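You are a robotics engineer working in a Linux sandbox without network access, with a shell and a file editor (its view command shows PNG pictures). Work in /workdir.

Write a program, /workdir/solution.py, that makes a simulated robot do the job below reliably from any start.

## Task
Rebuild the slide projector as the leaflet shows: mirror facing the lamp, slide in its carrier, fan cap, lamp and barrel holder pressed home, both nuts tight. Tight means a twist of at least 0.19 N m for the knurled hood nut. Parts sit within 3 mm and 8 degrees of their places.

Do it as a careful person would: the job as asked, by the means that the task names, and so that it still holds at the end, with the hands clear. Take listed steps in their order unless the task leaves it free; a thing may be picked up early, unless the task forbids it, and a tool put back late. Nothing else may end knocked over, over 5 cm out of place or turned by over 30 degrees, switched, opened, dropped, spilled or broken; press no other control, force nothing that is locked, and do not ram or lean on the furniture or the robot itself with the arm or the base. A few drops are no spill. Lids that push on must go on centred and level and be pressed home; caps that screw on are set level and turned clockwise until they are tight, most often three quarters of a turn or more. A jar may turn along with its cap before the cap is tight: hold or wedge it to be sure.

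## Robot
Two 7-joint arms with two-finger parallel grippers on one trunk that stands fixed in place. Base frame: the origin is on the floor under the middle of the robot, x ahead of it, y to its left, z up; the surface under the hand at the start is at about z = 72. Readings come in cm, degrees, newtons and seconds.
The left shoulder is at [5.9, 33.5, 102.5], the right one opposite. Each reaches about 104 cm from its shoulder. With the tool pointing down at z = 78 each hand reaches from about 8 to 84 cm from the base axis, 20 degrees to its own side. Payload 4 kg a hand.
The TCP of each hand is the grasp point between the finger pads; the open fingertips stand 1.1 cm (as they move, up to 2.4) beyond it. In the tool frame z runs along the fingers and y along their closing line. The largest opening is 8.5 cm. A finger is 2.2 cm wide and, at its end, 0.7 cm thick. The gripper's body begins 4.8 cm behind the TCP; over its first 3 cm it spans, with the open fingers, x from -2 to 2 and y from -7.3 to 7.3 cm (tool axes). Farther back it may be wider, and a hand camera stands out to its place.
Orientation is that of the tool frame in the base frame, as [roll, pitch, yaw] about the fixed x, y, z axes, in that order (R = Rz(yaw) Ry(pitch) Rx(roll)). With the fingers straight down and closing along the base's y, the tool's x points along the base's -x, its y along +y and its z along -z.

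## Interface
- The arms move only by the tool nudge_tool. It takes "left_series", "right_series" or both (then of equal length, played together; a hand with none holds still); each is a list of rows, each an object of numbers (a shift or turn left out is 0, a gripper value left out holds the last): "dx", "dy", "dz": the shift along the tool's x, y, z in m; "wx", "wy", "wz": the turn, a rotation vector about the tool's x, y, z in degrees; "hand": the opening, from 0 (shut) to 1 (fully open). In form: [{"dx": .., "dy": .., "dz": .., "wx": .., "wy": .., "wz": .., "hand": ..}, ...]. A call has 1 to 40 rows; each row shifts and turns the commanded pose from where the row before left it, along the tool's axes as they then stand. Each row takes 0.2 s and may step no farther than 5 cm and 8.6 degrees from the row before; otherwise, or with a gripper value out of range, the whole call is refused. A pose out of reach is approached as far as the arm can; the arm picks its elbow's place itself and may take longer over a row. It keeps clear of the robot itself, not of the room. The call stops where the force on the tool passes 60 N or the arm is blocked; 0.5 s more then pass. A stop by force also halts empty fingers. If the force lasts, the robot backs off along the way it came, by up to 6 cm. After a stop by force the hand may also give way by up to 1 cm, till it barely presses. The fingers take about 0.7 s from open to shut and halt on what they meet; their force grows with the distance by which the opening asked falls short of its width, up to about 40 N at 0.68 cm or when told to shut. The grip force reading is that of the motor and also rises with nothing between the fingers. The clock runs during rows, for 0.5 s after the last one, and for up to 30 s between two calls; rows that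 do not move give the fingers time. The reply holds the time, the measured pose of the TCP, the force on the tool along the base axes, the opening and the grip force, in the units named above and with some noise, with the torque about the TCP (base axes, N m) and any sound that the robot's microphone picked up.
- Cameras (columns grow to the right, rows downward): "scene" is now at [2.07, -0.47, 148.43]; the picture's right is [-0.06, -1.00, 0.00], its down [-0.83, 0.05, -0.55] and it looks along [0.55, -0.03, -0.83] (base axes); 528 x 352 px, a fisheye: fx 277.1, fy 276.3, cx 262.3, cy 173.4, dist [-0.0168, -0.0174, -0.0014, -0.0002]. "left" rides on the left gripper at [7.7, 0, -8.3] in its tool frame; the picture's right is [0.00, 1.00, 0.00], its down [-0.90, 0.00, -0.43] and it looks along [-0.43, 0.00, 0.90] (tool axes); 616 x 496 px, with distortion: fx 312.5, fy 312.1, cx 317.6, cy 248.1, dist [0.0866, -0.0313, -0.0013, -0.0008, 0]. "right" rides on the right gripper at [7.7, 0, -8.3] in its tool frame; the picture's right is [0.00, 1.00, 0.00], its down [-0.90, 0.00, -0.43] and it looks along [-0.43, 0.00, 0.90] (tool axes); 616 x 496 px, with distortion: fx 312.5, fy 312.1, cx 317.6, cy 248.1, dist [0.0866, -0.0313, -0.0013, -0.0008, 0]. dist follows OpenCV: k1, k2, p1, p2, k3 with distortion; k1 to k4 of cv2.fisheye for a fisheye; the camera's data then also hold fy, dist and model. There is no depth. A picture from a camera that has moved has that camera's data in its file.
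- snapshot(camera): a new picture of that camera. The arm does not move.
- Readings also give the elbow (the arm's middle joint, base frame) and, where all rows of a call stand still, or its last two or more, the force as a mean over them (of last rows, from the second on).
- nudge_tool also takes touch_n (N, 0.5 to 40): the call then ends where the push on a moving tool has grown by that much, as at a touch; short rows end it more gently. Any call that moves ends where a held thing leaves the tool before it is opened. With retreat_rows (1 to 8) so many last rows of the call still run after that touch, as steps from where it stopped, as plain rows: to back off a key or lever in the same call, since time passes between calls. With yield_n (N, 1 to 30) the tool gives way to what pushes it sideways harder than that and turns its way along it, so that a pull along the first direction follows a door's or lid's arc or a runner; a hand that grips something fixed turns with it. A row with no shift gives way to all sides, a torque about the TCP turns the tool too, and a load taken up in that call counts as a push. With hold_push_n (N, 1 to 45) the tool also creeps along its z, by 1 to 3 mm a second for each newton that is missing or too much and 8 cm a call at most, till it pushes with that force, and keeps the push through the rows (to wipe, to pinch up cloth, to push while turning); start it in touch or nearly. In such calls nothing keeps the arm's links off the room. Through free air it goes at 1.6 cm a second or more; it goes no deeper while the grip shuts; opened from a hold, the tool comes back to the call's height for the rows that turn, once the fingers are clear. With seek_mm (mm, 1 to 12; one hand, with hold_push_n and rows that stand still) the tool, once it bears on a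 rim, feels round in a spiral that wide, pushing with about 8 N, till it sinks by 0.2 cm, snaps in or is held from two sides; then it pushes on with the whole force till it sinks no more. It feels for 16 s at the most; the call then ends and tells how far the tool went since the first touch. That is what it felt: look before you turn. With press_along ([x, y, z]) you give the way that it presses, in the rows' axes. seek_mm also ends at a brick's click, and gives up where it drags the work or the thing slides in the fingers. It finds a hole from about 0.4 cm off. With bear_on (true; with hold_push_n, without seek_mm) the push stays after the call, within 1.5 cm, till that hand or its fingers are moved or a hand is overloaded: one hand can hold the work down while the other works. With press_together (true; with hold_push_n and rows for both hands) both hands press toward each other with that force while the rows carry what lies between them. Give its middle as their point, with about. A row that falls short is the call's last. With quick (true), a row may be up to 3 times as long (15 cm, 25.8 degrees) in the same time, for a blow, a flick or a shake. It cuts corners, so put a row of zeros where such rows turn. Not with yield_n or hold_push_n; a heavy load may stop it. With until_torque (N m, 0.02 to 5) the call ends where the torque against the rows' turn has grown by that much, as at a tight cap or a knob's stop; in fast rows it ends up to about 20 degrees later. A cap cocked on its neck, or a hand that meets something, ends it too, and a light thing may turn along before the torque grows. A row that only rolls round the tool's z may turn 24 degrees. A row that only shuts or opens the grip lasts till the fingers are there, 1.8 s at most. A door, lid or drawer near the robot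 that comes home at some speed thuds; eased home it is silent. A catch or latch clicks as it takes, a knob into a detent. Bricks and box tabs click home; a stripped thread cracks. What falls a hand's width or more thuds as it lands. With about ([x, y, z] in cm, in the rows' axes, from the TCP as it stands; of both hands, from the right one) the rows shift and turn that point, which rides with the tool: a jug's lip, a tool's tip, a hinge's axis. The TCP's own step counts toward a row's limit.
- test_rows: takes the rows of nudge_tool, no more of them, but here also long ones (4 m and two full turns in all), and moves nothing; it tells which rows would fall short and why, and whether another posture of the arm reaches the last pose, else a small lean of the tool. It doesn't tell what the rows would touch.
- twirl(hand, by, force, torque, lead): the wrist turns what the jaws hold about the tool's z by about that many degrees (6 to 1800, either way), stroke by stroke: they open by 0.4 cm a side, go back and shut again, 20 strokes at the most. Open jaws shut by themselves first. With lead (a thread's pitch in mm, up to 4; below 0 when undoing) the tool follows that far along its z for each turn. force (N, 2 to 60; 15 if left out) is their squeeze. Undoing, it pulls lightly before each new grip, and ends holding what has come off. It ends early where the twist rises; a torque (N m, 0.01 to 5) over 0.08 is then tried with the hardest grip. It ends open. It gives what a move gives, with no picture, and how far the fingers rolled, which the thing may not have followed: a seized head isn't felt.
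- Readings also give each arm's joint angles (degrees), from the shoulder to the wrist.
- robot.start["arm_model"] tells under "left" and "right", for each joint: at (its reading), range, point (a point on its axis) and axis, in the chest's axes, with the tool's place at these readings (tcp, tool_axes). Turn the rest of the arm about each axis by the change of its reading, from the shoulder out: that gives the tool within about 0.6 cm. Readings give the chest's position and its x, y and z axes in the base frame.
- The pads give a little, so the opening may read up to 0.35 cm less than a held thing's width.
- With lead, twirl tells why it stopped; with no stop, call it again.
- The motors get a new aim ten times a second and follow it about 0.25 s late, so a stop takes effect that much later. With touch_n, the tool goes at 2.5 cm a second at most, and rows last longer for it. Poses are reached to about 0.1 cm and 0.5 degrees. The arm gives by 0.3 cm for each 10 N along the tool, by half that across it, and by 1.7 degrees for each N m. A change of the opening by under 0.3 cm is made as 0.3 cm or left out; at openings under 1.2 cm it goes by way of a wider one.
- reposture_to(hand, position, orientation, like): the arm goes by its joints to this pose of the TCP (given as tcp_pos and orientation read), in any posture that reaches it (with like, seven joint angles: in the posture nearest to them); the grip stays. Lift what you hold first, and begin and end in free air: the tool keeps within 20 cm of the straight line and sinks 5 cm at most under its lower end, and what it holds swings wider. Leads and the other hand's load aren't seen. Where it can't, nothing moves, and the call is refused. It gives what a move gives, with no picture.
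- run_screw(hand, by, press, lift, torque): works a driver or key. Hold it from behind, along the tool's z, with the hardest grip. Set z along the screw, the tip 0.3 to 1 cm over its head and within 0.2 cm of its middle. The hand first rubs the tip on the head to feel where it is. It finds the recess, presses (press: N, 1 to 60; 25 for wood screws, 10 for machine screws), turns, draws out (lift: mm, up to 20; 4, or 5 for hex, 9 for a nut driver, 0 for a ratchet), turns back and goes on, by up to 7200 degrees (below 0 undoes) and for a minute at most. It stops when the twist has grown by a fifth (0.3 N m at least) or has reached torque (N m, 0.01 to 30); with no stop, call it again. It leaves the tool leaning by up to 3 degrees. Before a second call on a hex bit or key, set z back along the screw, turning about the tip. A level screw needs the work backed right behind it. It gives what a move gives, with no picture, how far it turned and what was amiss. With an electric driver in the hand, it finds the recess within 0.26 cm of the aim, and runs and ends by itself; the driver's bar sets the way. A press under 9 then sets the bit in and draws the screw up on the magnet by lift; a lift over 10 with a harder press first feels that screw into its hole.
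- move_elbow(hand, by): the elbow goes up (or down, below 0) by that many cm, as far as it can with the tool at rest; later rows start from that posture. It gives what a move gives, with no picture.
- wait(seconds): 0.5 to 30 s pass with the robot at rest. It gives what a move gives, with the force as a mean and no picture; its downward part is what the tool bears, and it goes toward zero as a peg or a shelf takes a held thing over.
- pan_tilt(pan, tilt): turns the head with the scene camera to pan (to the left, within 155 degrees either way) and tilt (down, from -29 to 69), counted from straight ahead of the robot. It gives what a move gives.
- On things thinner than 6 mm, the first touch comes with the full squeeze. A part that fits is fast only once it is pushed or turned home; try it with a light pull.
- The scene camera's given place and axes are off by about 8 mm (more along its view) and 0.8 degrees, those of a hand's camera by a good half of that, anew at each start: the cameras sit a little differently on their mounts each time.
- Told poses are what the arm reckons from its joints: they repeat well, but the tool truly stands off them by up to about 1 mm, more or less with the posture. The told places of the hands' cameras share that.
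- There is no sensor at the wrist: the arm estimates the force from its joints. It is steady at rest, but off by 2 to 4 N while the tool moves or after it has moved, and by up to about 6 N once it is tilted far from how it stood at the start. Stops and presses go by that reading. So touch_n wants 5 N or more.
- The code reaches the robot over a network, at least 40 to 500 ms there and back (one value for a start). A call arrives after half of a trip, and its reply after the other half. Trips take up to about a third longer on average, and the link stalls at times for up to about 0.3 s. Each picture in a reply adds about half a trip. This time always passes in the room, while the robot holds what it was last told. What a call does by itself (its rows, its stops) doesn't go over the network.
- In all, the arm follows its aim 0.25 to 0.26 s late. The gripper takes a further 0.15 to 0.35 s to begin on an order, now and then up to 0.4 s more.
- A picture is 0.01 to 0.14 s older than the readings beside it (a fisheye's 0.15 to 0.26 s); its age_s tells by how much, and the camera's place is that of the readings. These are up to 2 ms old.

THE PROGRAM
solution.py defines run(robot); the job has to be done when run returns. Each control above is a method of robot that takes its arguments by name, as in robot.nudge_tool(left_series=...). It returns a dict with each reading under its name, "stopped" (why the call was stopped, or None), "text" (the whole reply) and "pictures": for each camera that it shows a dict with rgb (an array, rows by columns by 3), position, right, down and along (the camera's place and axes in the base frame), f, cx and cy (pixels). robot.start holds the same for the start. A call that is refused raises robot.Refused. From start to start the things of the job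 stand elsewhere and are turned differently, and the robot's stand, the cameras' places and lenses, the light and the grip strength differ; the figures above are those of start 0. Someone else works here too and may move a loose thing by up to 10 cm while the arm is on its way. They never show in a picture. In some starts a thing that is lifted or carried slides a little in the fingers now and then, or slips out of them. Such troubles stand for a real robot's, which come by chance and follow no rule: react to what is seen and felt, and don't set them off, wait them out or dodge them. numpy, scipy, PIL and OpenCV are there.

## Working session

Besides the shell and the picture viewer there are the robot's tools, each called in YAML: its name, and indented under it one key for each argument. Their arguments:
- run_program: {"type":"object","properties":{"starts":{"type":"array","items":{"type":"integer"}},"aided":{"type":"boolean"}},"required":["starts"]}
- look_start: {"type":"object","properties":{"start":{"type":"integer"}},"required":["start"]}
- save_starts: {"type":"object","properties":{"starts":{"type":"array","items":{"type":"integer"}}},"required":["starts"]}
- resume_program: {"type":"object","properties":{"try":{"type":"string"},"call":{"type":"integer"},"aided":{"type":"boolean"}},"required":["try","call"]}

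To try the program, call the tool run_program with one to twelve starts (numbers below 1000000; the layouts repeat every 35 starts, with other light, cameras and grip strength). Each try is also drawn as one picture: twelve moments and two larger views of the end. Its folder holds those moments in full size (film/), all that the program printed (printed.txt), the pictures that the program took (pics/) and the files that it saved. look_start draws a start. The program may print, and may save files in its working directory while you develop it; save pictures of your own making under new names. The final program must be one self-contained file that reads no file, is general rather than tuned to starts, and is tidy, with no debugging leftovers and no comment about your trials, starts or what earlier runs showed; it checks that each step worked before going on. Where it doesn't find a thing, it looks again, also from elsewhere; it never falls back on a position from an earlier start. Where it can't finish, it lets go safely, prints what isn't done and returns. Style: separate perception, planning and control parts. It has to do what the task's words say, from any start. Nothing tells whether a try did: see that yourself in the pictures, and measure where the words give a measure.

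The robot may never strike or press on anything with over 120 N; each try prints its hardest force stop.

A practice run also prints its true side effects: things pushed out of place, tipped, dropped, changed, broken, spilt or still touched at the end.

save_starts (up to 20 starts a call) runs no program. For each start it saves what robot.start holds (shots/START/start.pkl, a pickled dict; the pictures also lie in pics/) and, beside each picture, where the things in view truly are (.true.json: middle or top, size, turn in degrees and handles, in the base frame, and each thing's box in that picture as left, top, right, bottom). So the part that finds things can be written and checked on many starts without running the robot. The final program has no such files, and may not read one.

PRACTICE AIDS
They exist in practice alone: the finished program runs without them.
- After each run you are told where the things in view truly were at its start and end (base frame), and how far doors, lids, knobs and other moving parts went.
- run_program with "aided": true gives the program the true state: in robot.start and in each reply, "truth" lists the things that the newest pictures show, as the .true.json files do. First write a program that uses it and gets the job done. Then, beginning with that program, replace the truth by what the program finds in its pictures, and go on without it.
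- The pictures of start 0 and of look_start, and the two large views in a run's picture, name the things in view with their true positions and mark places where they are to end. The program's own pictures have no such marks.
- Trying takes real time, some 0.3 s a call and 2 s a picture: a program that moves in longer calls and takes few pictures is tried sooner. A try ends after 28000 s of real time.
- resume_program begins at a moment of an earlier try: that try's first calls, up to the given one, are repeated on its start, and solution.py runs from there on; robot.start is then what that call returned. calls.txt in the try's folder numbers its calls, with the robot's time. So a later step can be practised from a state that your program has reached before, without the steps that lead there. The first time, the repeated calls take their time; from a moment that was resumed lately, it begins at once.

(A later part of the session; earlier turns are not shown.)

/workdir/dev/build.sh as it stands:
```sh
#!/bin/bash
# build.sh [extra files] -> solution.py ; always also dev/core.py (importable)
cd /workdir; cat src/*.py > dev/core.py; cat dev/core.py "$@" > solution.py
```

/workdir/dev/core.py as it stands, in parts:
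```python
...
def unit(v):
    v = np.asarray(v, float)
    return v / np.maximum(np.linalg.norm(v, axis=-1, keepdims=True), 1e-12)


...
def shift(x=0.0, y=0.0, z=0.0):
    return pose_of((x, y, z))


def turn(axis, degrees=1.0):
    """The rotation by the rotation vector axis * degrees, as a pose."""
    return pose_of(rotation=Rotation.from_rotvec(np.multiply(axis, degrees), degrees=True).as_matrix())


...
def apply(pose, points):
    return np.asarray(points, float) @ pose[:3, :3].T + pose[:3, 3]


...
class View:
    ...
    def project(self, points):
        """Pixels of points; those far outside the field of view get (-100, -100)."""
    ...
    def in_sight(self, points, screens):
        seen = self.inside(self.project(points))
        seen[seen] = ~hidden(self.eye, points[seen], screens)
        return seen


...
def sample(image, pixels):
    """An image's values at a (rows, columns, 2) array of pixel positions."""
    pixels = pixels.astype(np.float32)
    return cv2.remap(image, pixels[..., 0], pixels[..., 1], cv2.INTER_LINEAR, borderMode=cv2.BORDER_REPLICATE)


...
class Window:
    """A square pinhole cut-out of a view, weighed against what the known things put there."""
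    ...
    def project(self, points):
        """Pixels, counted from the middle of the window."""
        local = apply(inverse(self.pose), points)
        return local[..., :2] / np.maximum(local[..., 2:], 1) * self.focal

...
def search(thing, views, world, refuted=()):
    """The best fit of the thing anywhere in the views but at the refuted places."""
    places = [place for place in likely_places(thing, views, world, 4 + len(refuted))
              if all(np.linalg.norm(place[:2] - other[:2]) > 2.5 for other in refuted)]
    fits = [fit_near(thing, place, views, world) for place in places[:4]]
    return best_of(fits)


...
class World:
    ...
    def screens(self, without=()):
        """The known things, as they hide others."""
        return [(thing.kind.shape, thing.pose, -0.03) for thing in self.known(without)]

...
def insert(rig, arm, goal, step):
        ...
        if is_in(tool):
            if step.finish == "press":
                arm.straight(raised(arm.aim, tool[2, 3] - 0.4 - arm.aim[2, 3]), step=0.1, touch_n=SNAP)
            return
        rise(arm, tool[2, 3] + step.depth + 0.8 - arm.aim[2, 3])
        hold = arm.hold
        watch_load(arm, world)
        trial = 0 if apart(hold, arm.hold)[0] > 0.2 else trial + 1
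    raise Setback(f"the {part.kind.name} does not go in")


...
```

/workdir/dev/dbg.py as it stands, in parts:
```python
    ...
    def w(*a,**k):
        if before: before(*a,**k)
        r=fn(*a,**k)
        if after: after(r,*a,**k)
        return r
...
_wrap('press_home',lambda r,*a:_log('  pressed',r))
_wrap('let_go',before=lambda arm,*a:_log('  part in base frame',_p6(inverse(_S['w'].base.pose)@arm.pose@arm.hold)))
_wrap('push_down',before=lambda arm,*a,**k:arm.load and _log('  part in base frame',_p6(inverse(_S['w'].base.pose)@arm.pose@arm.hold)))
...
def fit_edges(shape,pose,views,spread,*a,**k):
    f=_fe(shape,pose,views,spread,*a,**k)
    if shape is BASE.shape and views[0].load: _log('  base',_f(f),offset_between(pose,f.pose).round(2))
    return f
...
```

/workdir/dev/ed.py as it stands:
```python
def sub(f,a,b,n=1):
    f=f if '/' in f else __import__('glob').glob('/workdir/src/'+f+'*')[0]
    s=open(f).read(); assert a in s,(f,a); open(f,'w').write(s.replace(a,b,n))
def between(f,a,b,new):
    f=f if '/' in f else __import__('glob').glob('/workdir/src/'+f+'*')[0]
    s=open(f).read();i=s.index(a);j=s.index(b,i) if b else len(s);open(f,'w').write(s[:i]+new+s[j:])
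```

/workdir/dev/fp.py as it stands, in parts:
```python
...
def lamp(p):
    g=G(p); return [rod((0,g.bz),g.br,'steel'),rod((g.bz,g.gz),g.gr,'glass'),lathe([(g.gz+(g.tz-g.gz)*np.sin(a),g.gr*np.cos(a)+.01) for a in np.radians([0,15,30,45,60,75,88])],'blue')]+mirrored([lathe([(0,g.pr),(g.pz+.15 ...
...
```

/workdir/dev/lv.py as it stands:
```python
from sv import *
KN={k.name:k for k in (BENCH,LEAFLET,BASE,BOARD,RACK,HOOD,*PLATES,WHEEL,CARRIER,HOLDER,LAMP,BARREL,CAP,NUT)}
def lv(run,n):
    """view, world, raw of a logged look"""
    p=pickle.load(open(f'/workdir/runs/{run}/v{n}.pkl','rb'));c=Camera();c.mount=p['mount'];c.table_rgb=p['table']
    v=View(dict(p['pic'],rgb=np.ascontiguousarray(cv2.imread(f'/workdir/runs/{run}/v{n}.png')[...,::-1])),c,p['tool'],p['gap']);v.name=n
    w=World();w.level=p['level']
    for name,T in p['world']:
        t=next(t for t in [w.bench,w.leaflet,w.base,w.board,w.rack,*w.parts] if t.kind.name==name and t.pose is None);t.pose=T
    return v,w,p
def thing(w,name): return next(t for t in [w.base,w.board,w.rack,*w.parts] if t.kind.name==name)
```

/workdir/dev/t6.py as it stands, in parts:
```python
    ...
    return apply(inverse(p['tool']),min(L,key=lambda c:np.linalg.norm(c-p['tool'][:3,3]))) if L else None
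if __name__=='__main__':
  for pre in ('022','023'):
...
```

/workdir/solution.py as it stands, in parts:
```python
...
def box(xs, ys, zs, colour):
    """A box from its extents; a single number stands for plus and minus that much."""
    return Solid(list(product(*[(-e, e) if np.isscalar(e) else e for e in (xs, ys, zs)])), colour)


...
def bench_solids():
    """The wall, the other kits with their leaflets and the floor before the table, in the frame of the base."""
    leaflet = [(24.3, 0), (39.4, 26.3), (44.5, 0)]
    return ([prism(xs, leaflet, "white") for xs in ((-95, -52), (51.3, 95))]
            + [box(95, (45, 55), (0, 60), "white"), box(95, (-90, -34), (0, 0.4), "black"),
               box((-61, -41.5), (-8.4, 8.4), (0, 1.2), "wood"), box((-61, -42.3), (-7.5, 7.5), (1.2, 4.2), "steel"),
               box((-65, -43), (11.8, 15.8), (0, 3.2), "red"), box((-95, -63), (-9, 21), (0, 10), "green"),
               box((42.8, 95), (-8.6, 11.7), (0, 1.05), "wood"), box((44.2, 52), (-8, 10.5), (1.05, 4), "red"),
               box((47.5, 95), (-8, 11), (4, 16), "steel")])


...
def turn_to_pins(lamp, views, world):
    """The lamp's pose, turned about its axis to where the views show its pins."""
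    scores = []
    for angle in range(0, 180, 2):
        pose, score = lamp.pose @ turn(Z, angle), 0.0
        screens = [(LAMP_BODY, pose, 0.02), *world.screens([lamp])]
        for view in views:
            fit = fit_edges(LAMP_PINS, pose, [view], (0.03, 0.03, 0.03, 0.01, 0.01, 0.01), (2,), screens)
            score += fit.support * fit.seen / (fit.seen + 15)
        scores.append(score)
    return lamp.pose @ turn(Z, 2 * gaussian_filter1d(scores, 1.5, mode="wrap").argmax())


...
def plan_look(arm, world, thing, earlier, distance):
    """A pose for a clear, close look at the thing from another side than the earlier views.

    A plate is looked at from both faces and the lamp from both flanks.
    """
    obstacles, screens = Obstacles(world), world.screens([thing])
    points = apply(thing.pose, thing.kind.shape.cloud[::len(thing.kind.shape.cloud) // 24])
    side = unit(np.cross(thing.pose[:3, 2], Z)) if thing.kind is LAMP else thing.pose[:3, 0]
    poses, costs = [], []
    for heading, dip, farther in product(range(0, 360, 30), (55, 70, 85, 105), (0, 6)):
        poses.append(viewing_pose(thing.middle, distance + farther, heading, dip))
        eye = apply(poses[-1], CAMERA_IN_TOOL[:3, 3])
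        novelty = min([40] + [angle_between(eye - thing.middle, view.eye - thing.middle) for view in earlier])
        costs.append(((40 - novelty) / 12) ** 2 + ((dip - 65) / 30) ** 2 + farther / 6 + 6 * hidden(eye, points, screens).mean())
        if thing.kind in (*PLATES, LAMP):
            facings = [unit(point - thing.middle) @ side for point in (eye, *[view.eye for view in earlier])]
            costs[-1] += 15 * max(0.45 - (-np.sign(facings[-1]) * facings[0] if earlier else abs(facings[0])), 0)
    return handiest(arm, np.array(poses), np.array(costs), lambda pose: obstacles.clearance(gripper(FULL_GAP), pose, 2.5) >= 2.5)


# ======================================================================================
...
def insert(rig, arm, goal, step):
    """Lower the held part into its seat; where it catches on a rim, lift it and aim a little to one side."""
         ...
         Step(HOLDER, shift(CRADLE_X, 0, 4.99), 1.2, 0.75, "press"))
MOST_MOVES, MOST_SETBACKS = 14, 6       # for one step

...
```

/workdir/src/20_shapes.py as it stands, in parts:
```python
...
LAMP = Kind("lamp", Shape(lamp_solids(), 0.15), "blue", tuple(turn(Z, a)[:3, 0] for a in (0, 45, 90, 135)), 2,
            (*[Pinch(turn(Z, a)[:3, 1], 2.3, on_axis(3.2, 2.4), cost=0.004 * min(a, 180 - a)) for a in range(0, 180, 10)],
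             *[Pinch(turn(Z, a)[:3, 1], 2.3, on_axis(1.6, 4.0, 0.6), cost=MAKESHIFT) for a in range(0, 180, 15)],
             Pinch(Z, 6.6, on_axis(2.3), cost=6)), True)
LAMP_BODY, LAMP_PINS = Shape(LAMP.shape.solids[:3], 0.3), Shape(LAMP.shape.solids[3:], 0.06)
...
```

```bash
cd /workdir; dev/build.sh dev/dbg.py; cd dev; cat > t9.py <<'E'
from lv import *
import re
def events():
    for f in sorted(glob.glob('/workdir/runs/02[2-9]*/log.txt')):
        run=f.split('/')[3];L=open(f).read().split('\n');on=False
        for i,l in enumerate(L):
            if '== ' in l: on='== lamp' in l
            if on and 'refine [' in l and ',' in l: views=eval(re.search(r'refine (\[.*?\])',l)[1])
            if on and 'located lamp' in l:
                p6=np.array(re.search(r'lamp \[(.*?)\]',l)[1].split(),float)
                if p6[2]>75.5: continue
                rest=[]
                for m in L[i+1:]:
                    if '== ' in m: break
                    rest.append(m)
                pos=[np.array(re.search(r'frame \[(.*?)\]',m)[1].split(),float) for m in rest if 'part in base' in m]
                res='-'
                if any('insert' in m for m in rest) and pos:
                    res='FAIL' if any('not go in' in m for m in rest) else 'in@%d yaw %.0f'%(len(pos)-2,(pos[-1][5]+90)%180-90)
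                yield run,views,p6,res
def edge(lamp,V,w,sp,reach):
    S=[]
    for angle in range(0,180,2):
        pose=lamp.pose@turn(Z,angle);scr=[(LAMP_BODY,pose,0.02),*w.screens([lamp])];s=[]
        for view in V:
            fit=fit_edges(LAMP_PINS,pose,[view],(sp,sp,sp,0.01,0.01,0.01),reach,scr);s.append(fit.support*fit.seen/(fit.seen+15))
        S.append(s)
    return np.array(S)
def colour(lamp,V,w):
    P,N,_=LAMP_PINS.skin;S=[]
    foot=apply(lamp.pose,(0,0,-.5))
    for view in V:
        W=Window(view,w,[lamp],foot,1.6/np.linalg.norm(view.eye-foot),32);ev=W.evidence('brass');s=[]
        for angle in range(0,180,2):
            pose=lamp.pose@turn(Z,angle);p=apply(pose,P)
            facing=np.maximum((unit(view.eye-p)*(N@pose[:3,:3].T)).sum(1),0)*view.in_sight(p+.02*N@pose[:3,:3].T,[(LAMP.shape,pose,0),view.fingers])
            s.append((sample(ev,(W.project(p)+W.half)[None])[0]*facing).sum()/len(P)*4)
        S.append(s)
    return np.array(S).T
def pk(s): return (2*gaussian_filter1d(s,1.5,mode='wrap').argmax()+90)%180-90
if __name__=='__main__':
  for run,views,p6,res in events():
    V=[lv(run,n)[0] for n in views];w=lv(run,views[1])[1];lamp=thing(w,'lamp');lamp.pose=shift(*p6[:3])@turn(p6[3:])
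    e2=edge(lamp,V,w,.07,(3,2)).sum(1);c=colour(lamp,V,w).sum(1)
    print(run,views,res,'ax',[round(float(unit(v.eye-lamp.middle)@lamp.pose[:3,2]),2) for v in V],'| e2',pk(e2),'%.2f'%e2.max(),'col',pk(c),'%.2f'%c.max(),'both',pk(e2+c),flush=True)
E
timeout 550 python3 t9.py
```

```text
022_start1 [128, 131] - ax [0.02, 0.34] | e2 18 0.84 col 6 0.66 both 16
022_start1 [154, 157] FAIL ax [-0.14, -0.55] | e2 -16 1.37 col -26 1.24 both -18
022_start1 [216, 219] in@4 yaw 0 ax [-0.33, -0.16] | e2 -6 1.31 col -6 1.28 both -6
022_start10 [135, 138] in@0 yaw 0 ax [-0.17, -0.29] | e2 0 1.49 col 4 1.22 both 0
022_start2 [130, 133] - ax [-0.06, 0.57] | e2 0 1.03 col 4 0.62 both 0
022_start2 [153, 156] in@1 yaw -1 ax [-0.28, -0.34] | e2 -2 1.37 col -4 1.43 both -2
022_start3 [152, 155] - ax [-0.24, 0.38] | e2 -8 1.06 col -10 0.77 both -8
022_start3 [178, 181] in@0 yaw 0 ax [0.0, 0.57] | e2 8 1.04 col 8 0.61 both 8
022_start4 [136, 139] in@0 yaw 0 ax [-0.12, -0.31] | e2 0 1.20 col 2 1.40 both 0
022_start5 [149, 152] in@1 yaw -7 ax [0.56, -0.09] | e2 4 0.79 col -6 0.69 both 2
022_start6 [129, 132] in@0 yaw -0 ax [0.03, -0.59] | e2 2 1.25 col 4 1.00 both 2
022_start9 [165, 168] - ax [0.06, -0.21] | e2 0 1.51 col -8 1.06 both 0
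022_start9 [188, 191] - ax [0.07, 0.25] | e2 2 1.13 col 4 0.65 both 2
022_start9 [214, 217] in@0 yaw 0 ax [0.33, 0.01] | e2 -4 1.33 col 2 0.79 both -2
023_start11 [130, 135] - ax [-0.27, 0.17] | e2 2 1.19 col 4 1.21 both 2
023_start11 [141, 146] - ax [-0.28, 0.17] | e2 2 1.22 col 4 1.20 both 4
023_start11 [152, 157] - ax [-0.27, 0.17] | e2 8 1.14 col 6 1.20 both 6
023_start11 [163, 168] - ax [-0.27, 0.17] | e2 0 1.15 col 4 1.20 both 2
023_start11 [174, 179] - ax [-0.27, 0.17] | e2 0 1.20 col 4 1.19 both 2
023_start11 [185, 190] - ax [-0.27, 0.17] | e2 0 1.17 col 6 1.17 both 4
023_start12 [132, 135] - ax [-0.3, -0.28] | e2 0 1.40 col 2 1.37 both 0
023_start12 [158, 161] in@0 yaw 0 ax [-0.29, 0.28] | e2 0 1.29 col -2 1.01 both 0
023_start13 [156, 159] in@4 yaw -5 ax [-0.05, -0.04] | e2 0 1.46 col 2 1.35 both 0
023_start14 [133, 136] - ax [-0.2, -0.1] | e2 -2 1.38 col 2 1.36 both 0
023_start14 [157, 160] in@0 yaw 0 ax [-0.29, 0.29] | e2 0 1.24 col 2 0.97 both 0
023_start15 [132, 137] in@1 yaw -0 ax [0.26, 0.03] | e2 -2 0.99 col 6 0.83 both 0
023_start16 [133, 137] in@5 yaw 0 ax [-0.04, -0.28] | e2 0 1.41 col 4 1.40 both 2
023_start3 [130, 133] - ax [-0.17, -0.13] | e2 6 1.23 col 12 0.85 both 8
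023_start3 [156, 159] in@3 yaw 5 ax [-0.29, -0.28] | e2 -4 1.25 col -6 1.24 both -4
023_start4 [139, 142] in@0 yaw 0 ax [-0.31, 0.04] | e2 0 1.05 col 2 1.23 both 0
023_start7 [134, 137] in@0 yaw 0 ax [-0.02, -0.06] | e2 2 1.27 col -4 1.40 both -2
023_start8 [130, 133] - ax [0.16, -0.16] | e2 2 1.13 col 4 1.12 both 2
023_start8 [156, 159] in@0 yaw 0 ax [-0.27, 0.27] | e2 0 1.36 col 2 1.12 both 0
024_start11 [130, 135] - ax [-0.27, 0.17] | e2 0 1.20 col -4 1.20 both -2
024_start11 [160, 163] in@0 yaw 0 ax [-0.15, 0.15] | e2 2 1.18 col 0 0.85 both 2
024_start17 [134, 139] - ax [0.09, -0.09] | e2 0 1.26 col 2 1.09 both 0
024_start17 [164, 167] in@0 yaw 0 ax [0.27, 0.28] | e2 0 1.20 col -2 0.61 both 0
024_start18 [139, 144] in@4 yaw -4 ax [-0.19, -0.06] | e2 2 1.13 col 0 1.14 both 2
024_start19 [131, 134] in@4 yaw -5 ax [-0.23, -0.34] | e2 0 1.20 col 2 1.27 both 0
024_start20 [131, 134] FAIL ax [0.57, 0.46] | e2 0 0.67 col -4 0.15 both 0
024_start20 [256, 259] FAIL ax [-0.13, 0.13] | e2 -20 1.17 col -26 1.04 both -22
024_start20 [385, 388] in@0 yaw 0 ax [-0.12, -0.15] | e2 0 1.28 col 0 1.26 both 0
024_start21 [151, 154] - ax [0.34, 0.27] | e2 0 1.13 col -4 0.39 both -2
024_start21 [177, 180] in@8 yaw -5 ax [-0.16, 0.16] | e2 2 1.18 col 8 0.99 both 4
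024_start22 [134, 137] in@0 yaw -0 ax [0.1, 0.2] | e2 0 1.18 col 0 0.88 both 0
024_start23 [139, 142] - ax [0.16, -0.15] | e2 0 1.01 col 4 0.87 both 2
024_start23 [165, 168] in@2 yaw -0 ax [-0.0, 0.29] | e2 0 1.10 col 2 0.82 both 0
024_start24 [133, 136] - ax [0.34, 0.21] | e2 -14 1.00 col -10 0.55 both -12
024_start24 [159, 162] in@5 yaw 0 ax [0.27, -0.27] | e2 0 1.08 col 0 0.92 both 0
024_start25 [131, 134] - ax [-0.16, -0.39] | e2 -4 1.03 col -2 1.41 both -2
024_start25 [141, 144] in@8 yaw -5 ax [-0.36, -0.23] | e2 4 1.23 col 10 1.48 both 8
```

```bash
cd /workdir; python3 - <<'E'
import sys;sys.path.insert(0,'dev')
from ed import *
sub('40','(0.03, 0.03, 0.03, 0.01, 0.01, 0.01), (2,), screens)','(0.07, 0.07, 0.07, 0.01, 0.01, 0.01), (3, 2), screens)')
sub('55','''    A plate is looked at from both faces and the lamp from both flanks.
''','''    A plate is looked at from both faces, a lying lamp from both flanks and from the end with the pins.
''')
sub('55','''            costs[-1] += 15 * max(0.45 - (-np.sign(facings[-1]) * facings[0] if earlier else abs(facings[0])), 0)
''','''            costs[-1] += 15 * max(0.45 - (-np.sign(facings[-1]) * facings[0] if earlier else abs(facings[0])), 0)
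        if thing.kind is LAMP and thing.carrier is None:
            costs[-1] += 25 * max(0.4 + unit(eye - thing.middle) @ thing.pose[:3, 2], 0)
''')
sub('20','box((47.5, 95), (-8, 11), (4, 16), "steel")','box((47.5, 95), (-8, 14), (4, 16), "steel")')
sub('90','MOST_MOVES, MOST_SETBACKS = 14, 6 ','MOST_MOVES, MOST_SETBACKS = 22, 10')
E
dev/build.sh dev/dbg.py; grep -n "MOST_MOVES, " solution.py
```

```text
1985:MOST_MOVES, MOST_SETBACKS = 22, 10      # for one step
```

run_program:
  starts: [26,27,28,29,30,31,32,33,34,0]
  aided: true

```text
start 26: the program ran to its end; ended at 1343 s after 557 calls; force stops 0; side effects: none; picture: runs/026_start26/film.png
truly, at the start (base frame, cm): lamp mirror middle [56.2, 29.2, 75.7], turned -86.0 degrees; brass-framed lens middle [56.8, 19.9, 75.7], turned -86.0 degrees; green heat filter middle [56.0, 32.3, 75.7], turned -86.0 degrees; steel-framed lens middle [56.6, 23.0, 75.7], turned -86.0 degrees; fan wheel middle [42.3, -14.6, 73.2], turned 167.0 degrees; slide carrier middle [45.1, -3.8, 74.3], turned -14.0 degrees; colour slide middle [56.4, 26.1, 75.7], turned -86.0 degrees; lens barrel middle [68.8, -36.3, 74.2], turned -128.0 degrees; lamp hood middle [73.0, 17.1, 76.9], turned -89.0 degrees; fan cap middle [49.8, -7.8, 72.6], turned 176.0 degrees; projector lamp middle [74.7, -6.8, 73.2], turned -22.0 degrees; barrel holder middle [62.6, -22.3, 73.7], turned -9.0 degrees; knurled hood nut middle [79.5, -24.5, 73.7], turned -5.0 degrees; lens rack middle [56.4, 26.1, 73.3], turned -86.0 degrees; lock lever middle [54.0, 47.4, 74.1], turned -90.0 degrees; projector base middle [59.3, 1.8, 77.9], turned -90.0 degrees
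truly, at the end (base frame, cm): slide carrier middle [45.1, -3.8, 74.3], turned -14.0 degrees; colour slide middle [56.3, 26.1, 75.7], turned -86.0 degrees; lens barrel middle [68.8, -36.3, 74.2], turned -128.0 degrees; lamp hood middle [59.5, 6.0, 79.9], turned -90.0 degrees; barrel holder middle [62.6, -22.3, 73.7], turned -13.0 degrees; knurled hood nut middle [62.9, 12.8, 83.6], turned -110.0 degrees; glass globe middle [56.2, -56.0, 78.8], turned -90.0 degrees; lock lever middle [54.0, 47.4, 74.1], turned -90.0 degrees; lock bolt middle [54.0, 57.4, 74.8], turned -90.0 degrees; globe gasket middle [56.2, -46.2, 74.2], turned -90.0 degrees; lever cap middle [59.5, 52.0, 73.6], turned -90.0 degrees; post cap middle [59.5, 46.5, 73.6], turned -90.0 degrees; relock plunger middle [59.5, 58.0, 74.1], turned -90.0 degrees; lock parts board middle [59.5, 52.5, 72.9], turned -90.0 degrees; wire guard middle [66.0, -51.0, 79.7], turned -90.0 degrees; lock cover screw middle [65.2, 51.0, 73.8], turned -90.0 degrees
Setback: there is no place to look at the hood nut from.
Setback: there is no place to look at the hood nut from.
Setback: there is no place to look at the hood nut from.
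Setback: there is no place to look at the hood nut from.
Setback: there is no place to look at the hood nut from.
Setback: there is no place to look at the hood nut from.
Setback: there is no place to look at the hood nut from.
Setback: there is no place to look at the hood nut from.
Setback: there is no place to look at the hood nut from.
Setback: there is no place to look at the hood nut from.
Not done: hood nut, slide carrier, slide, lens barrel, barrel holder.

start 27: the program ran to its end; ended at 2024 s after 768 calls; force stops 0; side effects: none; picture: runs/026_start27/film.png
truly, at the start (base frame, cm): lamp mirror middle [56.3, 32.4, 75.7], turned -112.0 degrees; brass-framed lens middle [52.8, 23.8, 75.7], turned -112.0 degrees; green heat filter middle [57.4, 35.3, 75.7], turned -112.0 degrees; steel-framed lens middle [54.0, 26.6, 75.7], turned -112.0 degrees; fan wheel middle [38.5, -33.6, 73.2], turned -49.0 degrees; slide carrier middle [67.8, 9.4, 74.3], turned 48.0 degrees; colour slide middle [55.1, 29.5, 75.7], turned -112.0 degrees; lens barrel middle [76.5, -20.9, 74.2], turned 102.0 degrees; lamp hood middle [71.1, 27.1, 76.9], turned -87.0 degrees; fan cap middle [41.2, 5.1, 72.6], turned 36.0 degrees; projector lamp middle [85.2, -30.7, 73.2], turned -89.0 degrees; barrel holder middle [63.0, -35.1, 73.2], turned -90.0 degrees; knurled hood nut middle [71.5, -8.0, 72.7], turned 76.0 degrees; knurled hood nut middle [88.1, -26.6, 72.7], turned -52.0 degrees; lock cover screw middle [60.2, 51.0, 73.8], turned -90.0 degrees; lock cover screw middle [60.2, 46.0, 73.8], turned -90.0 degrees
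truly, at the end (base frame, cm): slide carrier middle [54.5, -5.0, 77.3], turned -90.0 degrees; colour slide middle [54.5, -5.0, 78.5], turned -90.0 degrees; lens barrel middle [54.6, -9.9, 78.5], turned -90.0 degrees; lamp hood middle [54.5, 5.9, 79.9], turned -90.0 degrees; barrel holder middle [54.5, -9.4, 78.6], turned -90.0 degrees; knurled hood nut middle [57.9, 12.8, 83.6], turned 54.0 degrees; knurled hood nut middle [51.1, 12.8, 83.6], turned 111.0 degrees; glass globe middle [51.2, -56.0, 78.8], turned -90.0 degrees; lock lever middle [49.0, 47.3, 74.1], turned -90.0 degrees; lock bolt middle [49.0, 57.4, 74.8], turned -90.0 degrees; globe gasket middle [51.2, -46.2, 74.2], turned -90.0 degrees; lever cap middle [54.5, 52.0, 73.6], turned -90.0 degrees; post cap middle [54.5, 46.5, 73.6], turned -90.0 degrees; relock plunger middle [54.5, 58.0, 74.1], turned -90.0 degrees; lock parts board middle [54.5, 52.5, 72.9], turned -90.0 degrees; wire guard middle [61.0, -51.0, 79.7], turned -90.0 degrees
Setback: the lamp is no longer where it was.
Setback: the fingers met something above the lamp.
Setback: the fingers met something above the lamp.
Setback: the fingers met something above the lamp.
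Setback: the fingers met something above the lamp.
Setback: the right arm stopped on its way.
The projector is rebuilt.

start 28: the program ran to its end; ended at 1759 s after 1097 calls; force stops 0; side effects: none; picture: runs/026_start28/film.png
truly, at the start (base frame, cm): lamp mirror middle [58.0, 19.5, 75.7], turned -90.0 degrees; brass-framed lens middle [57.9, 10.2, 75.7], turned -90.0 degrees; green heat filter middle [58.0, 22.6, 75.7], turned -90.0 degrees; steel-framed lens middle [57.9, 13.3, 75.7], turned -90.0 degrees; fan wheel middle [71.5, -6.8, 73.2], turned 20.0 degrees; slide carrier middle [42.9, -41.9, 74.3], turned -172.0 degrees; colour slide middle [58.0, 16.4, 75.7], turned -90.0 degrees; lens barrel middle [49.6, -48.7, 74.2], turned -72.0 degrees; lamp hood middle [73.8, 10.3, 76.9], turned -86.0 degrees; fan cap middle [71.5, -19.6, 72.6], turned 28.0 degrees; projector lamp middle [48.3, -18.3, 73.2], turned -88.0 degrees; barrel holder middle [72.7, -43.7, 73.7], turned -152.0 degrees; knurled hood nut middle [50.5, -30.7, 72.7], turned -15.0 degrees; knurled hood nut middle [44.6, -29.6, 72.7], turned -100.0 degrees; projector base middle [59.3, -13.2, 77.9], turned -90.0 degrees; lens rack middle [58.0, 16.4, 73.3], turned -90.0 degrees
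truly, at the end (base frame, cm): brass-framed lens middle [59.6, -12.7, 78.5], turned -90.0 degrees; green heat filter middle [59.5, -14.9, 78.5], turned -90.0 degrees; steel-framed lens middle [57.9, 13.3, 75.7], turned -90.0 degrees; fan wheel middle [59.5, -3.2, 77.4], turned 0.0 degrees; slide carrier middle [42.9, -41.9, 74.3], turned -172.0 degrees; colour slide middle [59.5, -17.4, 78.5], turned -90.0 degrees; lens barrel middle [49.6, -48.7, 74.2], turned -72.0 degrees; lamp hood middle [73.8, 10.3, 76.9], turned -86.0 degrees; projector lamp middle [59.6, -9.8, 78.6], turned -90.0 degrees; barrel holder middle [72.7, -43.7, 73.7], turned -152.0 degrees; knurled hood nut middle [50.5, -30.7, 72.7], turned -15.0 degrees; knurled hood nut middle [44.6, -29.6, 72.7], turned -100.0 degrees; lock bolt middle [54.0, 42.4, 74.8], turned -90.0 degrees; globe gasket middle [56.2, -61.2, 74.2], turned -90.0 degrees; relock plunger middle [59.5, 43.0, 74.1], turned -90.0 degrees; glass globe middle [56.2, -71.0, 78.8], turned -90.0 degrees
Setback: the steel-framed lens is not to be found.
Setback: the steel-framed lens is not to be found.
Setback: the steel-framed lens is not to be found.
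Setback: the steel-framed lens is not to be found.
Setback: the steel-framed lens is not to be found.
Setback: the steel-framed lens is not to be found.
Setback: the steel-framed lens is not to be found.
Setback: the steel-framed lens is not to be found.
Setback: the steel-framed lens is not to be found.
Setback: the steel-framed lens is not to be found.
Not done: steel-framed lens, hood, hood nut, hood nut, slide carrier, slide, lens barrel, barrel holder.

start 29: the program ran to its end; ended at 2060 s after 1165 calls; force stops 0; side effects: none; picture: runs/026_start29/film.png
truly, at the start (base frame, cm): lamp mirror middle [51.7, 19.3, 75.7], turned -94.0 degrees; brass-framed lens middle [51.1, 10.0, 75.7], turned -94.0 degrees; green heat filter middle [51.9, 22.4, 75.7], turned -94.0 degrees; steel-framed lens middle [51.3, 13.1, 75.7], turned -94.0 degrees; fan wheel middle [72.0, -5.7, 73.2], turned 132.0 degrees; slide carrier middle [75.0, -34.4, 74.3], turned 165.0 degrees; colour slide middle [51.5, 16.2, 75.7], turned -94.0 degrees; lens barrel middle [49.6, -33.3, 75.0], turned 175.0 degrees; lamp hood middle [71.9, 18.2, 76.9], turned 166.0 degrees; fan cap middle [41.0, 1.7, 72.6], turned -133.0 degrees; projector lamp middle [43.3, -20.9, 73.2], turned 2.0 degrees; barrel holder middle [49.3, -50.6, 72.7], turned -24.0 degrees; knurled hood nut middle [69.4, -21.8, 72.7], turned 60.0 degrees; knurled hood nut middle [39.6, -16.2, 72.7], turned -94.0 degrees; projector base middle [54.3, -13.2, 77.9], turned -90.0 degrees; lock lever middle [49.0, 32.4, 74.1], turned -90.0 degrees
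truly, at the end (base frame, cm): steel-framed lens middle [51.3, 13.1, 75.7], turned -94.0 degrees; slide carrier middle [75.0, -34.4, 74.3], turned 165.0 degrees; lens barrel middle [49.6, -33.3, 75.0], turned 175.0 degrees; lamp hood middle [53.1, -7.8, 79.9], turned -84.0 degrees; barrel holder middle [49.3, -50.6, 72.7], turned -24.0 degrees; knurled hood nut middle [69.4, -21.8, 72.7], turned 60.0 degrees; knurled hood nut middle [55.7, -0.6, 83.6], turned -143.0 degrees; lock bolt middle [49.0, 42.4, 74.8], turned -90.0 degrees; globe gasket middle [51.2, -61.2, 74.2], turned -90.0 degrees; lock plate middle [52.8, 60.0, 76.1], turned -90.0 degrees; glass globe middle [51.2, -71.0, 78.8], turned -90.0 degrees; lock lever middle [49.0, 32.4, 74.1], turned -90.0 degrees; lock parts board middle [54.5, 37.5, 72.9], turned -90.0 degrees; post cap middle [54.5, 31.5, 73.6], turned -90.0 degrees; wire guard middle [61.0, -66.0, 79.7], turned -90.0 degrees; projector parts board middle [60.2, -39.0, 73.4], turned -93.0 degrees
Setback: the left arm stopped on its way.
Setback: the steel-framed lens is not to be found.
Setback: the steel-framed lens is not to be found.
Setback: the steel-framed lens is not to be found.
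Setback: the steel-framed lens is not to be found.
Setback: the steel-framed lens is not to be found.
Setback: the steel-framed lens is not to be found.
Setback: the steel-framed lens is not to be found.
Setback: the steel-framed lens is not to be found.
Setback: the right arm stopped on its way.
Setback: the right arm stopped on its way.
Setback: there is no place to look at the hood nut from.
Setback: there is no place to look at the hood nut from.
Setback: there is no place to look at the hood nut from.
Setback: there is no place to look at the hood nut from.
Setback: there is no place to look at the hood nut from.
Setback: there is no place to look at the hood nut from.
Setback: there is no place to look at the hood nut from.
Setback: there is no place to look at the hood nut from.
Not done: hood nut, hood nut, slide carrier, slide, lens barrel, barrel holder.

start 30: the program ran to its end; ended at 1719 s after 668 calls; force stops 0; side effects: none; picture: runs/026_start30/film.png
truly, at the start (base frame, cm): lamp mirror middle [56.3, 28.9, 75.7], turned -97.0 degrees; brass-framed lens middle [55.2, 19.7, 75.7], turned -97.0 degrees; green heat filter middle [56.7, 32.0, 75.7], turned -97.0 degrees; steel-framed lens middle [55.6, 22.7, 75.7], turned -97.0 degrees; fan wheel middle [51.8, -32.2, 74.2], turned -169.0 degrees; slide carrier middle [66.3, 1.3, 74.3], turned 52.0 degrees; colour slide middle [56.0, 25.8, 75.7], turned -97.0 degrees; lens barrel middle [43.3, -32.1, 74.2], turned -80.0 degrees; lamp hood middle [75.2, 25.1, 76.9], turned -157.0 degrees; fan cap middle [40.0, -26.6, 72.6], turned -73.0 degrees; projector lamp middle [63.0, -32.0, 74.2], turned 164.0 degrees; barrel holder middle [73.8, -2.6, 72.7], turned -88.0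 degrees; knurled hood nut middle [82.1, -32.9, 72.7], turned 5.0 degrees; knurled hood nut middle [60.8, -40.8, 72.7], turned 14.0 degrees; lens rack middle [56.0, 25.8, 73.3], turned -97.0 degrees; lock lever middle [49.0, 42.4, 74.1], turned -90.0 degrees
truly, at the end (base frame, cm): slide carrier middle [54.5, -10.0, 77.3], turned -90.0 degrees; colour slide middle [54.5, -10.0, 78.5], turned -90.0 degrees; lens barrel middle [54.5, -14.9, 78.5], turned -90.0 degrees; lamp hood middle [54.5, 1.0, 79.9], turned -90.0 degrees; barrel holder middle [54.6, -14.4, 78.6], turned -90.0 degrees; knurled hood nut middle [51.2, 7.8, 83.6], turned 139.0 degrees; knurled hood nut middle [58.0, 7.8, 83.6], turned 18.0 degrees; glass globe middle [51.2, -61.0, 78.8], turned -90.0 degrees; lock bolt middle [49.0, 52.4, 74.8], turned -90.0 degrees; globe gasket middle [51.2, -51.2, 74.2], turned -90.0 degrees; lock lever middle [49.0, 42.4, 74.1], turned -90.0 degrees; post cap middle [54.5, 41.5, 73.6], turned -90.0 degrees; lock parts board middle [54.5, 47.5, 72.9], turned -90.0 degrees; wire guard middle [61.0, -56.0, 79.7], turned -90.0 degrees; lock plate middle [52.8, 70.0, 76.1], turned -90.0 degrees; light base middle [56.8, -76.0, 75.9], turned -90.0 degrees
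The projector is rebuilt.

start 31: the program ran to its end; ended at 2011 s after 887 calls; force stops 0; side effects: none; picture: runs/026_start31/film.png
truly, at the start (base frame, cm): lamp mirror middle [61.0, 31.6, 75.7], turned -124.0 degrees; brass-framed lens middle [55.9, 23.8, 75.7], turned -124.0 degrees; green heat filter middle [62.8, 34.2, 75.7], turned -124.0 degrees; steel-framed lens middle [57.6, 26.4, 75.7], turned -124.0 degrees; fan wheel middle [46.9, -5.4, 73.2], turned 23.0 degrees; slide carrier middle [71.9, -37.0, 74.3], turned -131.0 degrees; colour slide middle [59.3, 29.0, 75.7], turned -124.0 degrees; lens barrel middle [71.2, 9.5, 74.2], turned -1.0 degrees; lamp hood middle [74.6, 22.5, 76.9], turned -91.0 degrees; fan cap middle [47.3, -15.9, 72.6], turned -57.0 degrees; projector lamp middle [50.8, -34.7, 73.2], turned -67.0 degrees; barrel holder middle [76.5, -11.3, 73.3], turned 134.0 degrees; knurled hood nut middle [58.1, -34.3, 72.7], turned 104.0 degrees; knurled hood nut middle [86.6, -29.1, 72.7], turned 143.0 degrees; lens rack middle [59.3, 29.0, 73.3], turned -124.0 degrees; lock lever middle [54.0, 47.4, 74.1], turned -90.0 degrees
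truly, at the end (base frame, cm): slide carrier middle [59.5, -5.0, 77.3], turned -90.0 degrees; colour slide middle [59.5, -5.0, 78.5], turned -90.0 degrees; lens barrel middle [59.6, -9.9, 78.5], turned -90.0 degrees; lamp hood middle [59.6, 6.0, 79.9], turned -90.0 degrees; barrel holder middle [59.5, -9.4, 78.6], turned -90.0 degrees; knurled hood nut middle [62.9, 12.8, 83.6], turned 179.0 degrees; knurled hood nut middle [56.1, 12.8, 83.6], turned -51.0 degrees; glass globe middle [56.2, -56.0, 78.8], turned -90.0 degrees; lock lever middle [54.0, 47.4, 74.1], turned -90.0 degrees; lock bolt middle [54.0, 57.4, 74.8], turned -90.0 degrees; globe gasket middle [56.2, -46.2, 74.2], turned -90.0 degrees; post cap middle [59.5, 46.5, 73.6], turned -90.0 degrees; lock parts board middle [59.5, 52.5, 72.9], turned -90.0 degrees; wire guard middle [66.0, -51.0, 79.7], turned -90.0 degrees; light base middle [61.8, -71.0, 75.9], turned -90.0 degrees; lens rack middle [59.3, 29.0, 73.3], turned -124.0 degrees
Setback: the fingers met something above the hood.
The projector is rebuilt.

start 32: the program ran to its end; ended at 1559 s after 683 calls; force stops 0; side effects: none; picture: runs/026_start32/film.png
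truly, at the start (base frame, cm): lamp mirror middle [53.2, 28.9, 75.7], turned -107.0 degrees; brass-framed lens middle [50.5, 20.0, 75.7], turned -107.0 degrees; green heat filter middle [54.1, 31.8, 75.7], turned -107.0 degrees; steel-framed lens middle [51.4, 23.0, 75.7], turned -107.0 degrees; fan wheel middle [75.0, -16.9, 73.2], turned 165.0 degrees; slide carrier middle [48.6, -32.6, 74.3], turned 90.0 degrees; colour slide middle [52.3, 25.9, 75.7], turned -107.0 degrees; lens barrel middle [80.0, 2.5, 74.2], turned -75.0 degrees; lamp hood middle [80.4, 26.8, 76.9], turned -172.0 degrees; fan cap middle [48.6, 9.9, 72.6], turned -38.0 degrees; projector lamp middle [76.3, -10.7, 73.2], turned -174.0 degrees; barrel holder middle [83.4, -40.5, 73.3], turned -2.0 degrees; knurled hood nut middle [65.0, -32.4, 73.7], turned -32.0 degrees; knurled hood nut middle [51.8, -41.7, 72.7], turned -174.0 degrees; lock lever middle [54.0, 42.4, 74.1], turned -90.0 degrees; post cap middle [59.5, 41.5, 73.6], turned -90.0 degrees
truly, at the end (base frame, cm): slide carrier middle [59.5, -10.0, 77.3], turned 90.0 degrees; colour slide middle [59.6, -9.9, 78.5], turned -90.0 degrees; lens barrel middle [59.5, -14.8, 78.5], turned -90.0 degrees; lamp hood middle [59.5, 0.9, 79.9], turned -90.0 degrees; barrel holder middle [59.6, -14.4, 78.6], turned -90.0 degrees; knurled hood nut middle [56.1, 7.8, 83.6], turned -41.0 degrees; glass globe middle [56.2, -61.0, 78.8], turned -90.0 degrees; lock bolt middle [54.0, 52.4, 74.8], turned -90.0 degrees; lock lever middle [54.0, 42.4, 74.1], turned -90.0 degrees; globe gasket middle [56.2, -51.2, 74.2], turned -90.0 degrees; lock parts board middle [59.5, 47.5, 72.9], turned -90.0 degrees; wire guard middle [66.0, -56.0, 79.7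], turned -90.0 degrees; lock plate middle [57.8, 70.0, 76.1], turned -90.0 degrees; lens rack middle [52.3, 25.9, 73.3], turned -107.0 degrees
The projector is rebuilt.

start 33: the program ran to its end; ended at 1995 s after 722 calls; force stops 0; side effects: none; picture: runs/026_start33/film.png
truly, at the start (base frame, cm): lamp mirror middle [51.1, 30.7, 75.7], turned -89.0 degrees; brass-framed lens middle [51.4, 21.4, 75.7], turned -89.0 degrees; green heat filter middle [51.0, 33.8, 75.7], turned -89.0 degrees; steel-framed lens middle [51.3, 24.5, 75.7], turned -89.0 degrees; fan wheel middle [58.5, -18.2, 74.2], turned 149.0 degrees; slide carrier middle [77.5, -38.6, 74.3], turned 109.0 degrees; colour slide middle [51.2, 27.6, 75.7], turned -89.0 degrees; lens barrel middle [77.9, 7.9, 74.2], turned 149.0 degrees; lamp hood middle [76.0, 27.4, 76.9], turned -83.0 degrees; fan cap middle [61.1, -25.0, 73.6], turned 142.0 degrees; projector lamp middle [71.3, -35.6, 73.2], turned 153.0 degrees; barrel holder middle [79.3, -2.4, 72.7], turned 25.0 degrees; knurled hood nut middle [45.4, -31.6, 72.7], turned 48.0 degrees; knurled hood nut middle [72.7, -9.7, 72.7], turned 7.0 degrees; projector parts board middle [68.6, -23.8, 73.4], turned -89.0 degrees; lens rack middle [51.2, 27.6, 73.3], turned -89.0 degrees
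truly, at the end (base frame, cm): slide carrier middle [59.5, -4.9, 77.3], turned -90.0 degrees; lens barrel middle [59.6, -9.8, 78.5], turned -90.0 degrees; lamp hood middle [59.5, 6.0, 79.9], turned -90.0 degrees; barrel holder middle [59.5, -9.4, 78.6], turned -90.0 degrees; knurled hood nut middle [62.9, 12.8, 83.6], turned 109.0 degrees; knurled hood nut middle [56.1, 12.8, 83.6], turned -5.0 degrees; glass globe middle [56.2, -56.0, 78.8], turned -90.0 degrees; lock lever middle [54.0, 47.4, 74.1], turned -90.0 degrees; lock bolt middle [54.0, 57.4, 74.8], turned -90.0 degrees; globe gasket middle [56.2, -46.2, 74.2], turned -90.0 degrees; lock parts board middle [59.5, 52.5, 72.9], turned -90.0 degrees; wire guard middle [66.0, -51.0, 79.7], turned -90.0 degrees; lens rack middle [51.2, 27.6, 73.3], turned -89.0 degrees; light base middle [61.8, -71.0, 75.9], turned -90.0 degrees; lock plate middle [57.8, 75.0, 76.1], turned -90.0 degrees
Setback: the hood nut is not in the fingers.
Setback: the slide carrier is not in the fingers.
The projector is rebuilt.

start 34: the program ran to its end; ended at 1835 s after 791 calls; force stops 0; side effects: none; picture: runs/026_start34/film.png
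truly, at the start (base frame, cm): lamp mirror middle [51.3, 20.7, 75.7], turned -116.0 degrees; brass-framed lens middle [47.2, 12.3, 75.7], turned -116.0 degrees; green heat filter middle [52.7, 23.4, 75.7], turned -116.0 degrees; steel-framed lens middle [48.6, 15.1, 75.7], turned -116.0 degrees; fan wheel middle [68.3, -9.6, 73.2], turned 56.0 degrees; slide carrier middle [80.8, -41.7, 74.3], turned -165.0 degrees; colour slide middle [49.9, 17.9, 75.7], turned -116.0 degrees; lens barrel middle [46.6, -51.6, 74.2], turned -24.0 degrees; lamp hood middle [67.2, 16.7, 76.9], turned 94.0 degrees; fan cap middle [44.8, -10.7, 72.6], turned 2.0 degrees; projector lamp middle [65.7, -51.7, 73.2], turned -11.0 degrees; barrel holder middle [72.6, -50.1, 72.7], turned 97.0 degrees; knurled hood nut middle [68.0, -16.7, 72.7], turned -57.0 degrees; knurled hood nut middle [37.7, -28.8, 72.7], turned 116.0 degrees; lock lever middle [49.0, 32.4, 74.1], turned -90.0 degrees; projector base middle [54.3, -13.2, 77.9], turned -90.0 degrees
truly, at the end (base frame, cm): slide carrier middle [54.5, -20.0, 77.3], turned -90.0 degrees; colour slide middle [54.5, -20.0, 78.5], turned -90.0 degrees; lens barrel middle [54.4, -24.8, 78.5], turned -90.0 degrees; lamp hood middle [54.6, -9.0, 79.9], turned -90.0 degrees; barrel holder middle [54.6, -24.4, 78.6], turned -90.0 degrees; knurled hood nut middle [51.1, -2.2, 83.6], turned -71.0 degrees; knurled hood nut middle [57.9, -2.2, 83.6], turned -67.0 degrees; lock bolt middle [49.0, 42.4, 74.8], turned -90.0 degrees; globe gasket middle [51.2, -61.2, 74.2], turned -90.0 degrees; relock plunger middle [54.5, 43.0, 74.1], turned -90.0 degrees; lock plate middle [52.8, 60.0, 76.1], turned -90.0 degrees; glass globe middle [51.2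, -71.0, 78.8], turned -90.0 degrees; lock lever middle [49.0, 32.4, 74.1], turned -90.0 degrees; lock parts board middle [54.5, 37.5, 72.9], turned -90.0 degrees; post cap middle [54.5, 31.5, 73.6], turned -90.0 degrees; wire guard middle [61.0, -66.0, 79.7], turned -90.0 degrees
The projector is rebuilt.

start 0: the program ran to its end; ended at 1616 s after 697 calls; force stops 0; side effects: none; picture: runs/026_start0/film.png
truly, at the start (base frame, cm): lamp mirror middle [43.8, 28.8, 75.7], turned -107.0 degrees; brass-framed lens middle [41.1, 19.9, 75.7], turned -107.0 degrees; green heat filter middle [44.7, 31.7, 75.7], turned -107.0 degrees; steel-framed lens middle [42.0, 22.8, 75.7], turned -107.0 degrees; fan wheel middle [36.1, -10.6, 73.2], turned -65.0 degrees; slide carrier middle [68.8, -4.4, 74.3], turned -172.0 degrees; colour slide middle [42.9, 25.8, 75.7], turned -107.0 degrees; lens barrel middle [67.8, -11.8, 74.2], turned -144.0 degrees; lamp hood middle [75.1, 28.9, 76.9], turned 149.0 degrees; fan cap middle [45.2, -20.4, 72.6], turned -110.0 degrees; projector lamp middle [43.0, -25.0, 73.2], turned 151.0 degrees; barrel holder middle [56.6, -40.2, 73.3], turned -90.0 degrees; knurled hood nut middle [65.5, -30.9, 73.7], turned 98.0 degrees; knurled hood nut middle [59.4, -25.4, 73.7], turned -86.0 degrees; projector base middle [54.3, -3.3, 77.9], turned -90.0 degrees; lens rack middle [42.9, 25.8, 73.3], turned -107.0 degrees
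truly, at the end (base frame, cm): slide carrier middle [54.6, -10.0, 77.3], turned -90.0 degrees; colour slide middle [54.6, -10.0, 78.5], turned -90.0 degrees; lens barrel middle [54.6, -14.9, 78.5], turned -90.0 degrees; lamp hood middle [54.5, 1.0, 79.9], turned -90.0 degrees; barrel holder middle [54.6, -14.4, 78.6], turned -90.0 degrees; knurled hood nut middle [51.2, 7.8, 83.6], turned -92.0 degrees; glass globe middle [51.2, -61.0, 78.8], turned -90.0 degrees; lock bolt middle [49.0, 52.4, 74.8], turned -90.0 degrees; globe gasket middle [51.2, -51.2, 74.2], turned -90.0 degrees; lock lever middle [49.0, 42.3, 74.1], turned -90.0 degrees; lock parts board middle [54.5, 47.5, 72.9], turned -90.0 degrees; wire guard middle [61.0, -56.0, 79.7], turned -90.0 degrees; lens rack middle [42.9, 25.8, 73.3], turned -107.0 degrees; lock plate middle [52.8, 70.0, 76.1], turned -90.0 degrees; light base middle [56.8, -76.0, 75.9], turned -90.0 degrees; red cross-head screwdriver middle [67.8, 50.0, 73.5], turned -90.0 degrees
Setback: the hood is no longer where it was.
Setback: the right arm stopped on its way.
The projector is rebuilt.
```

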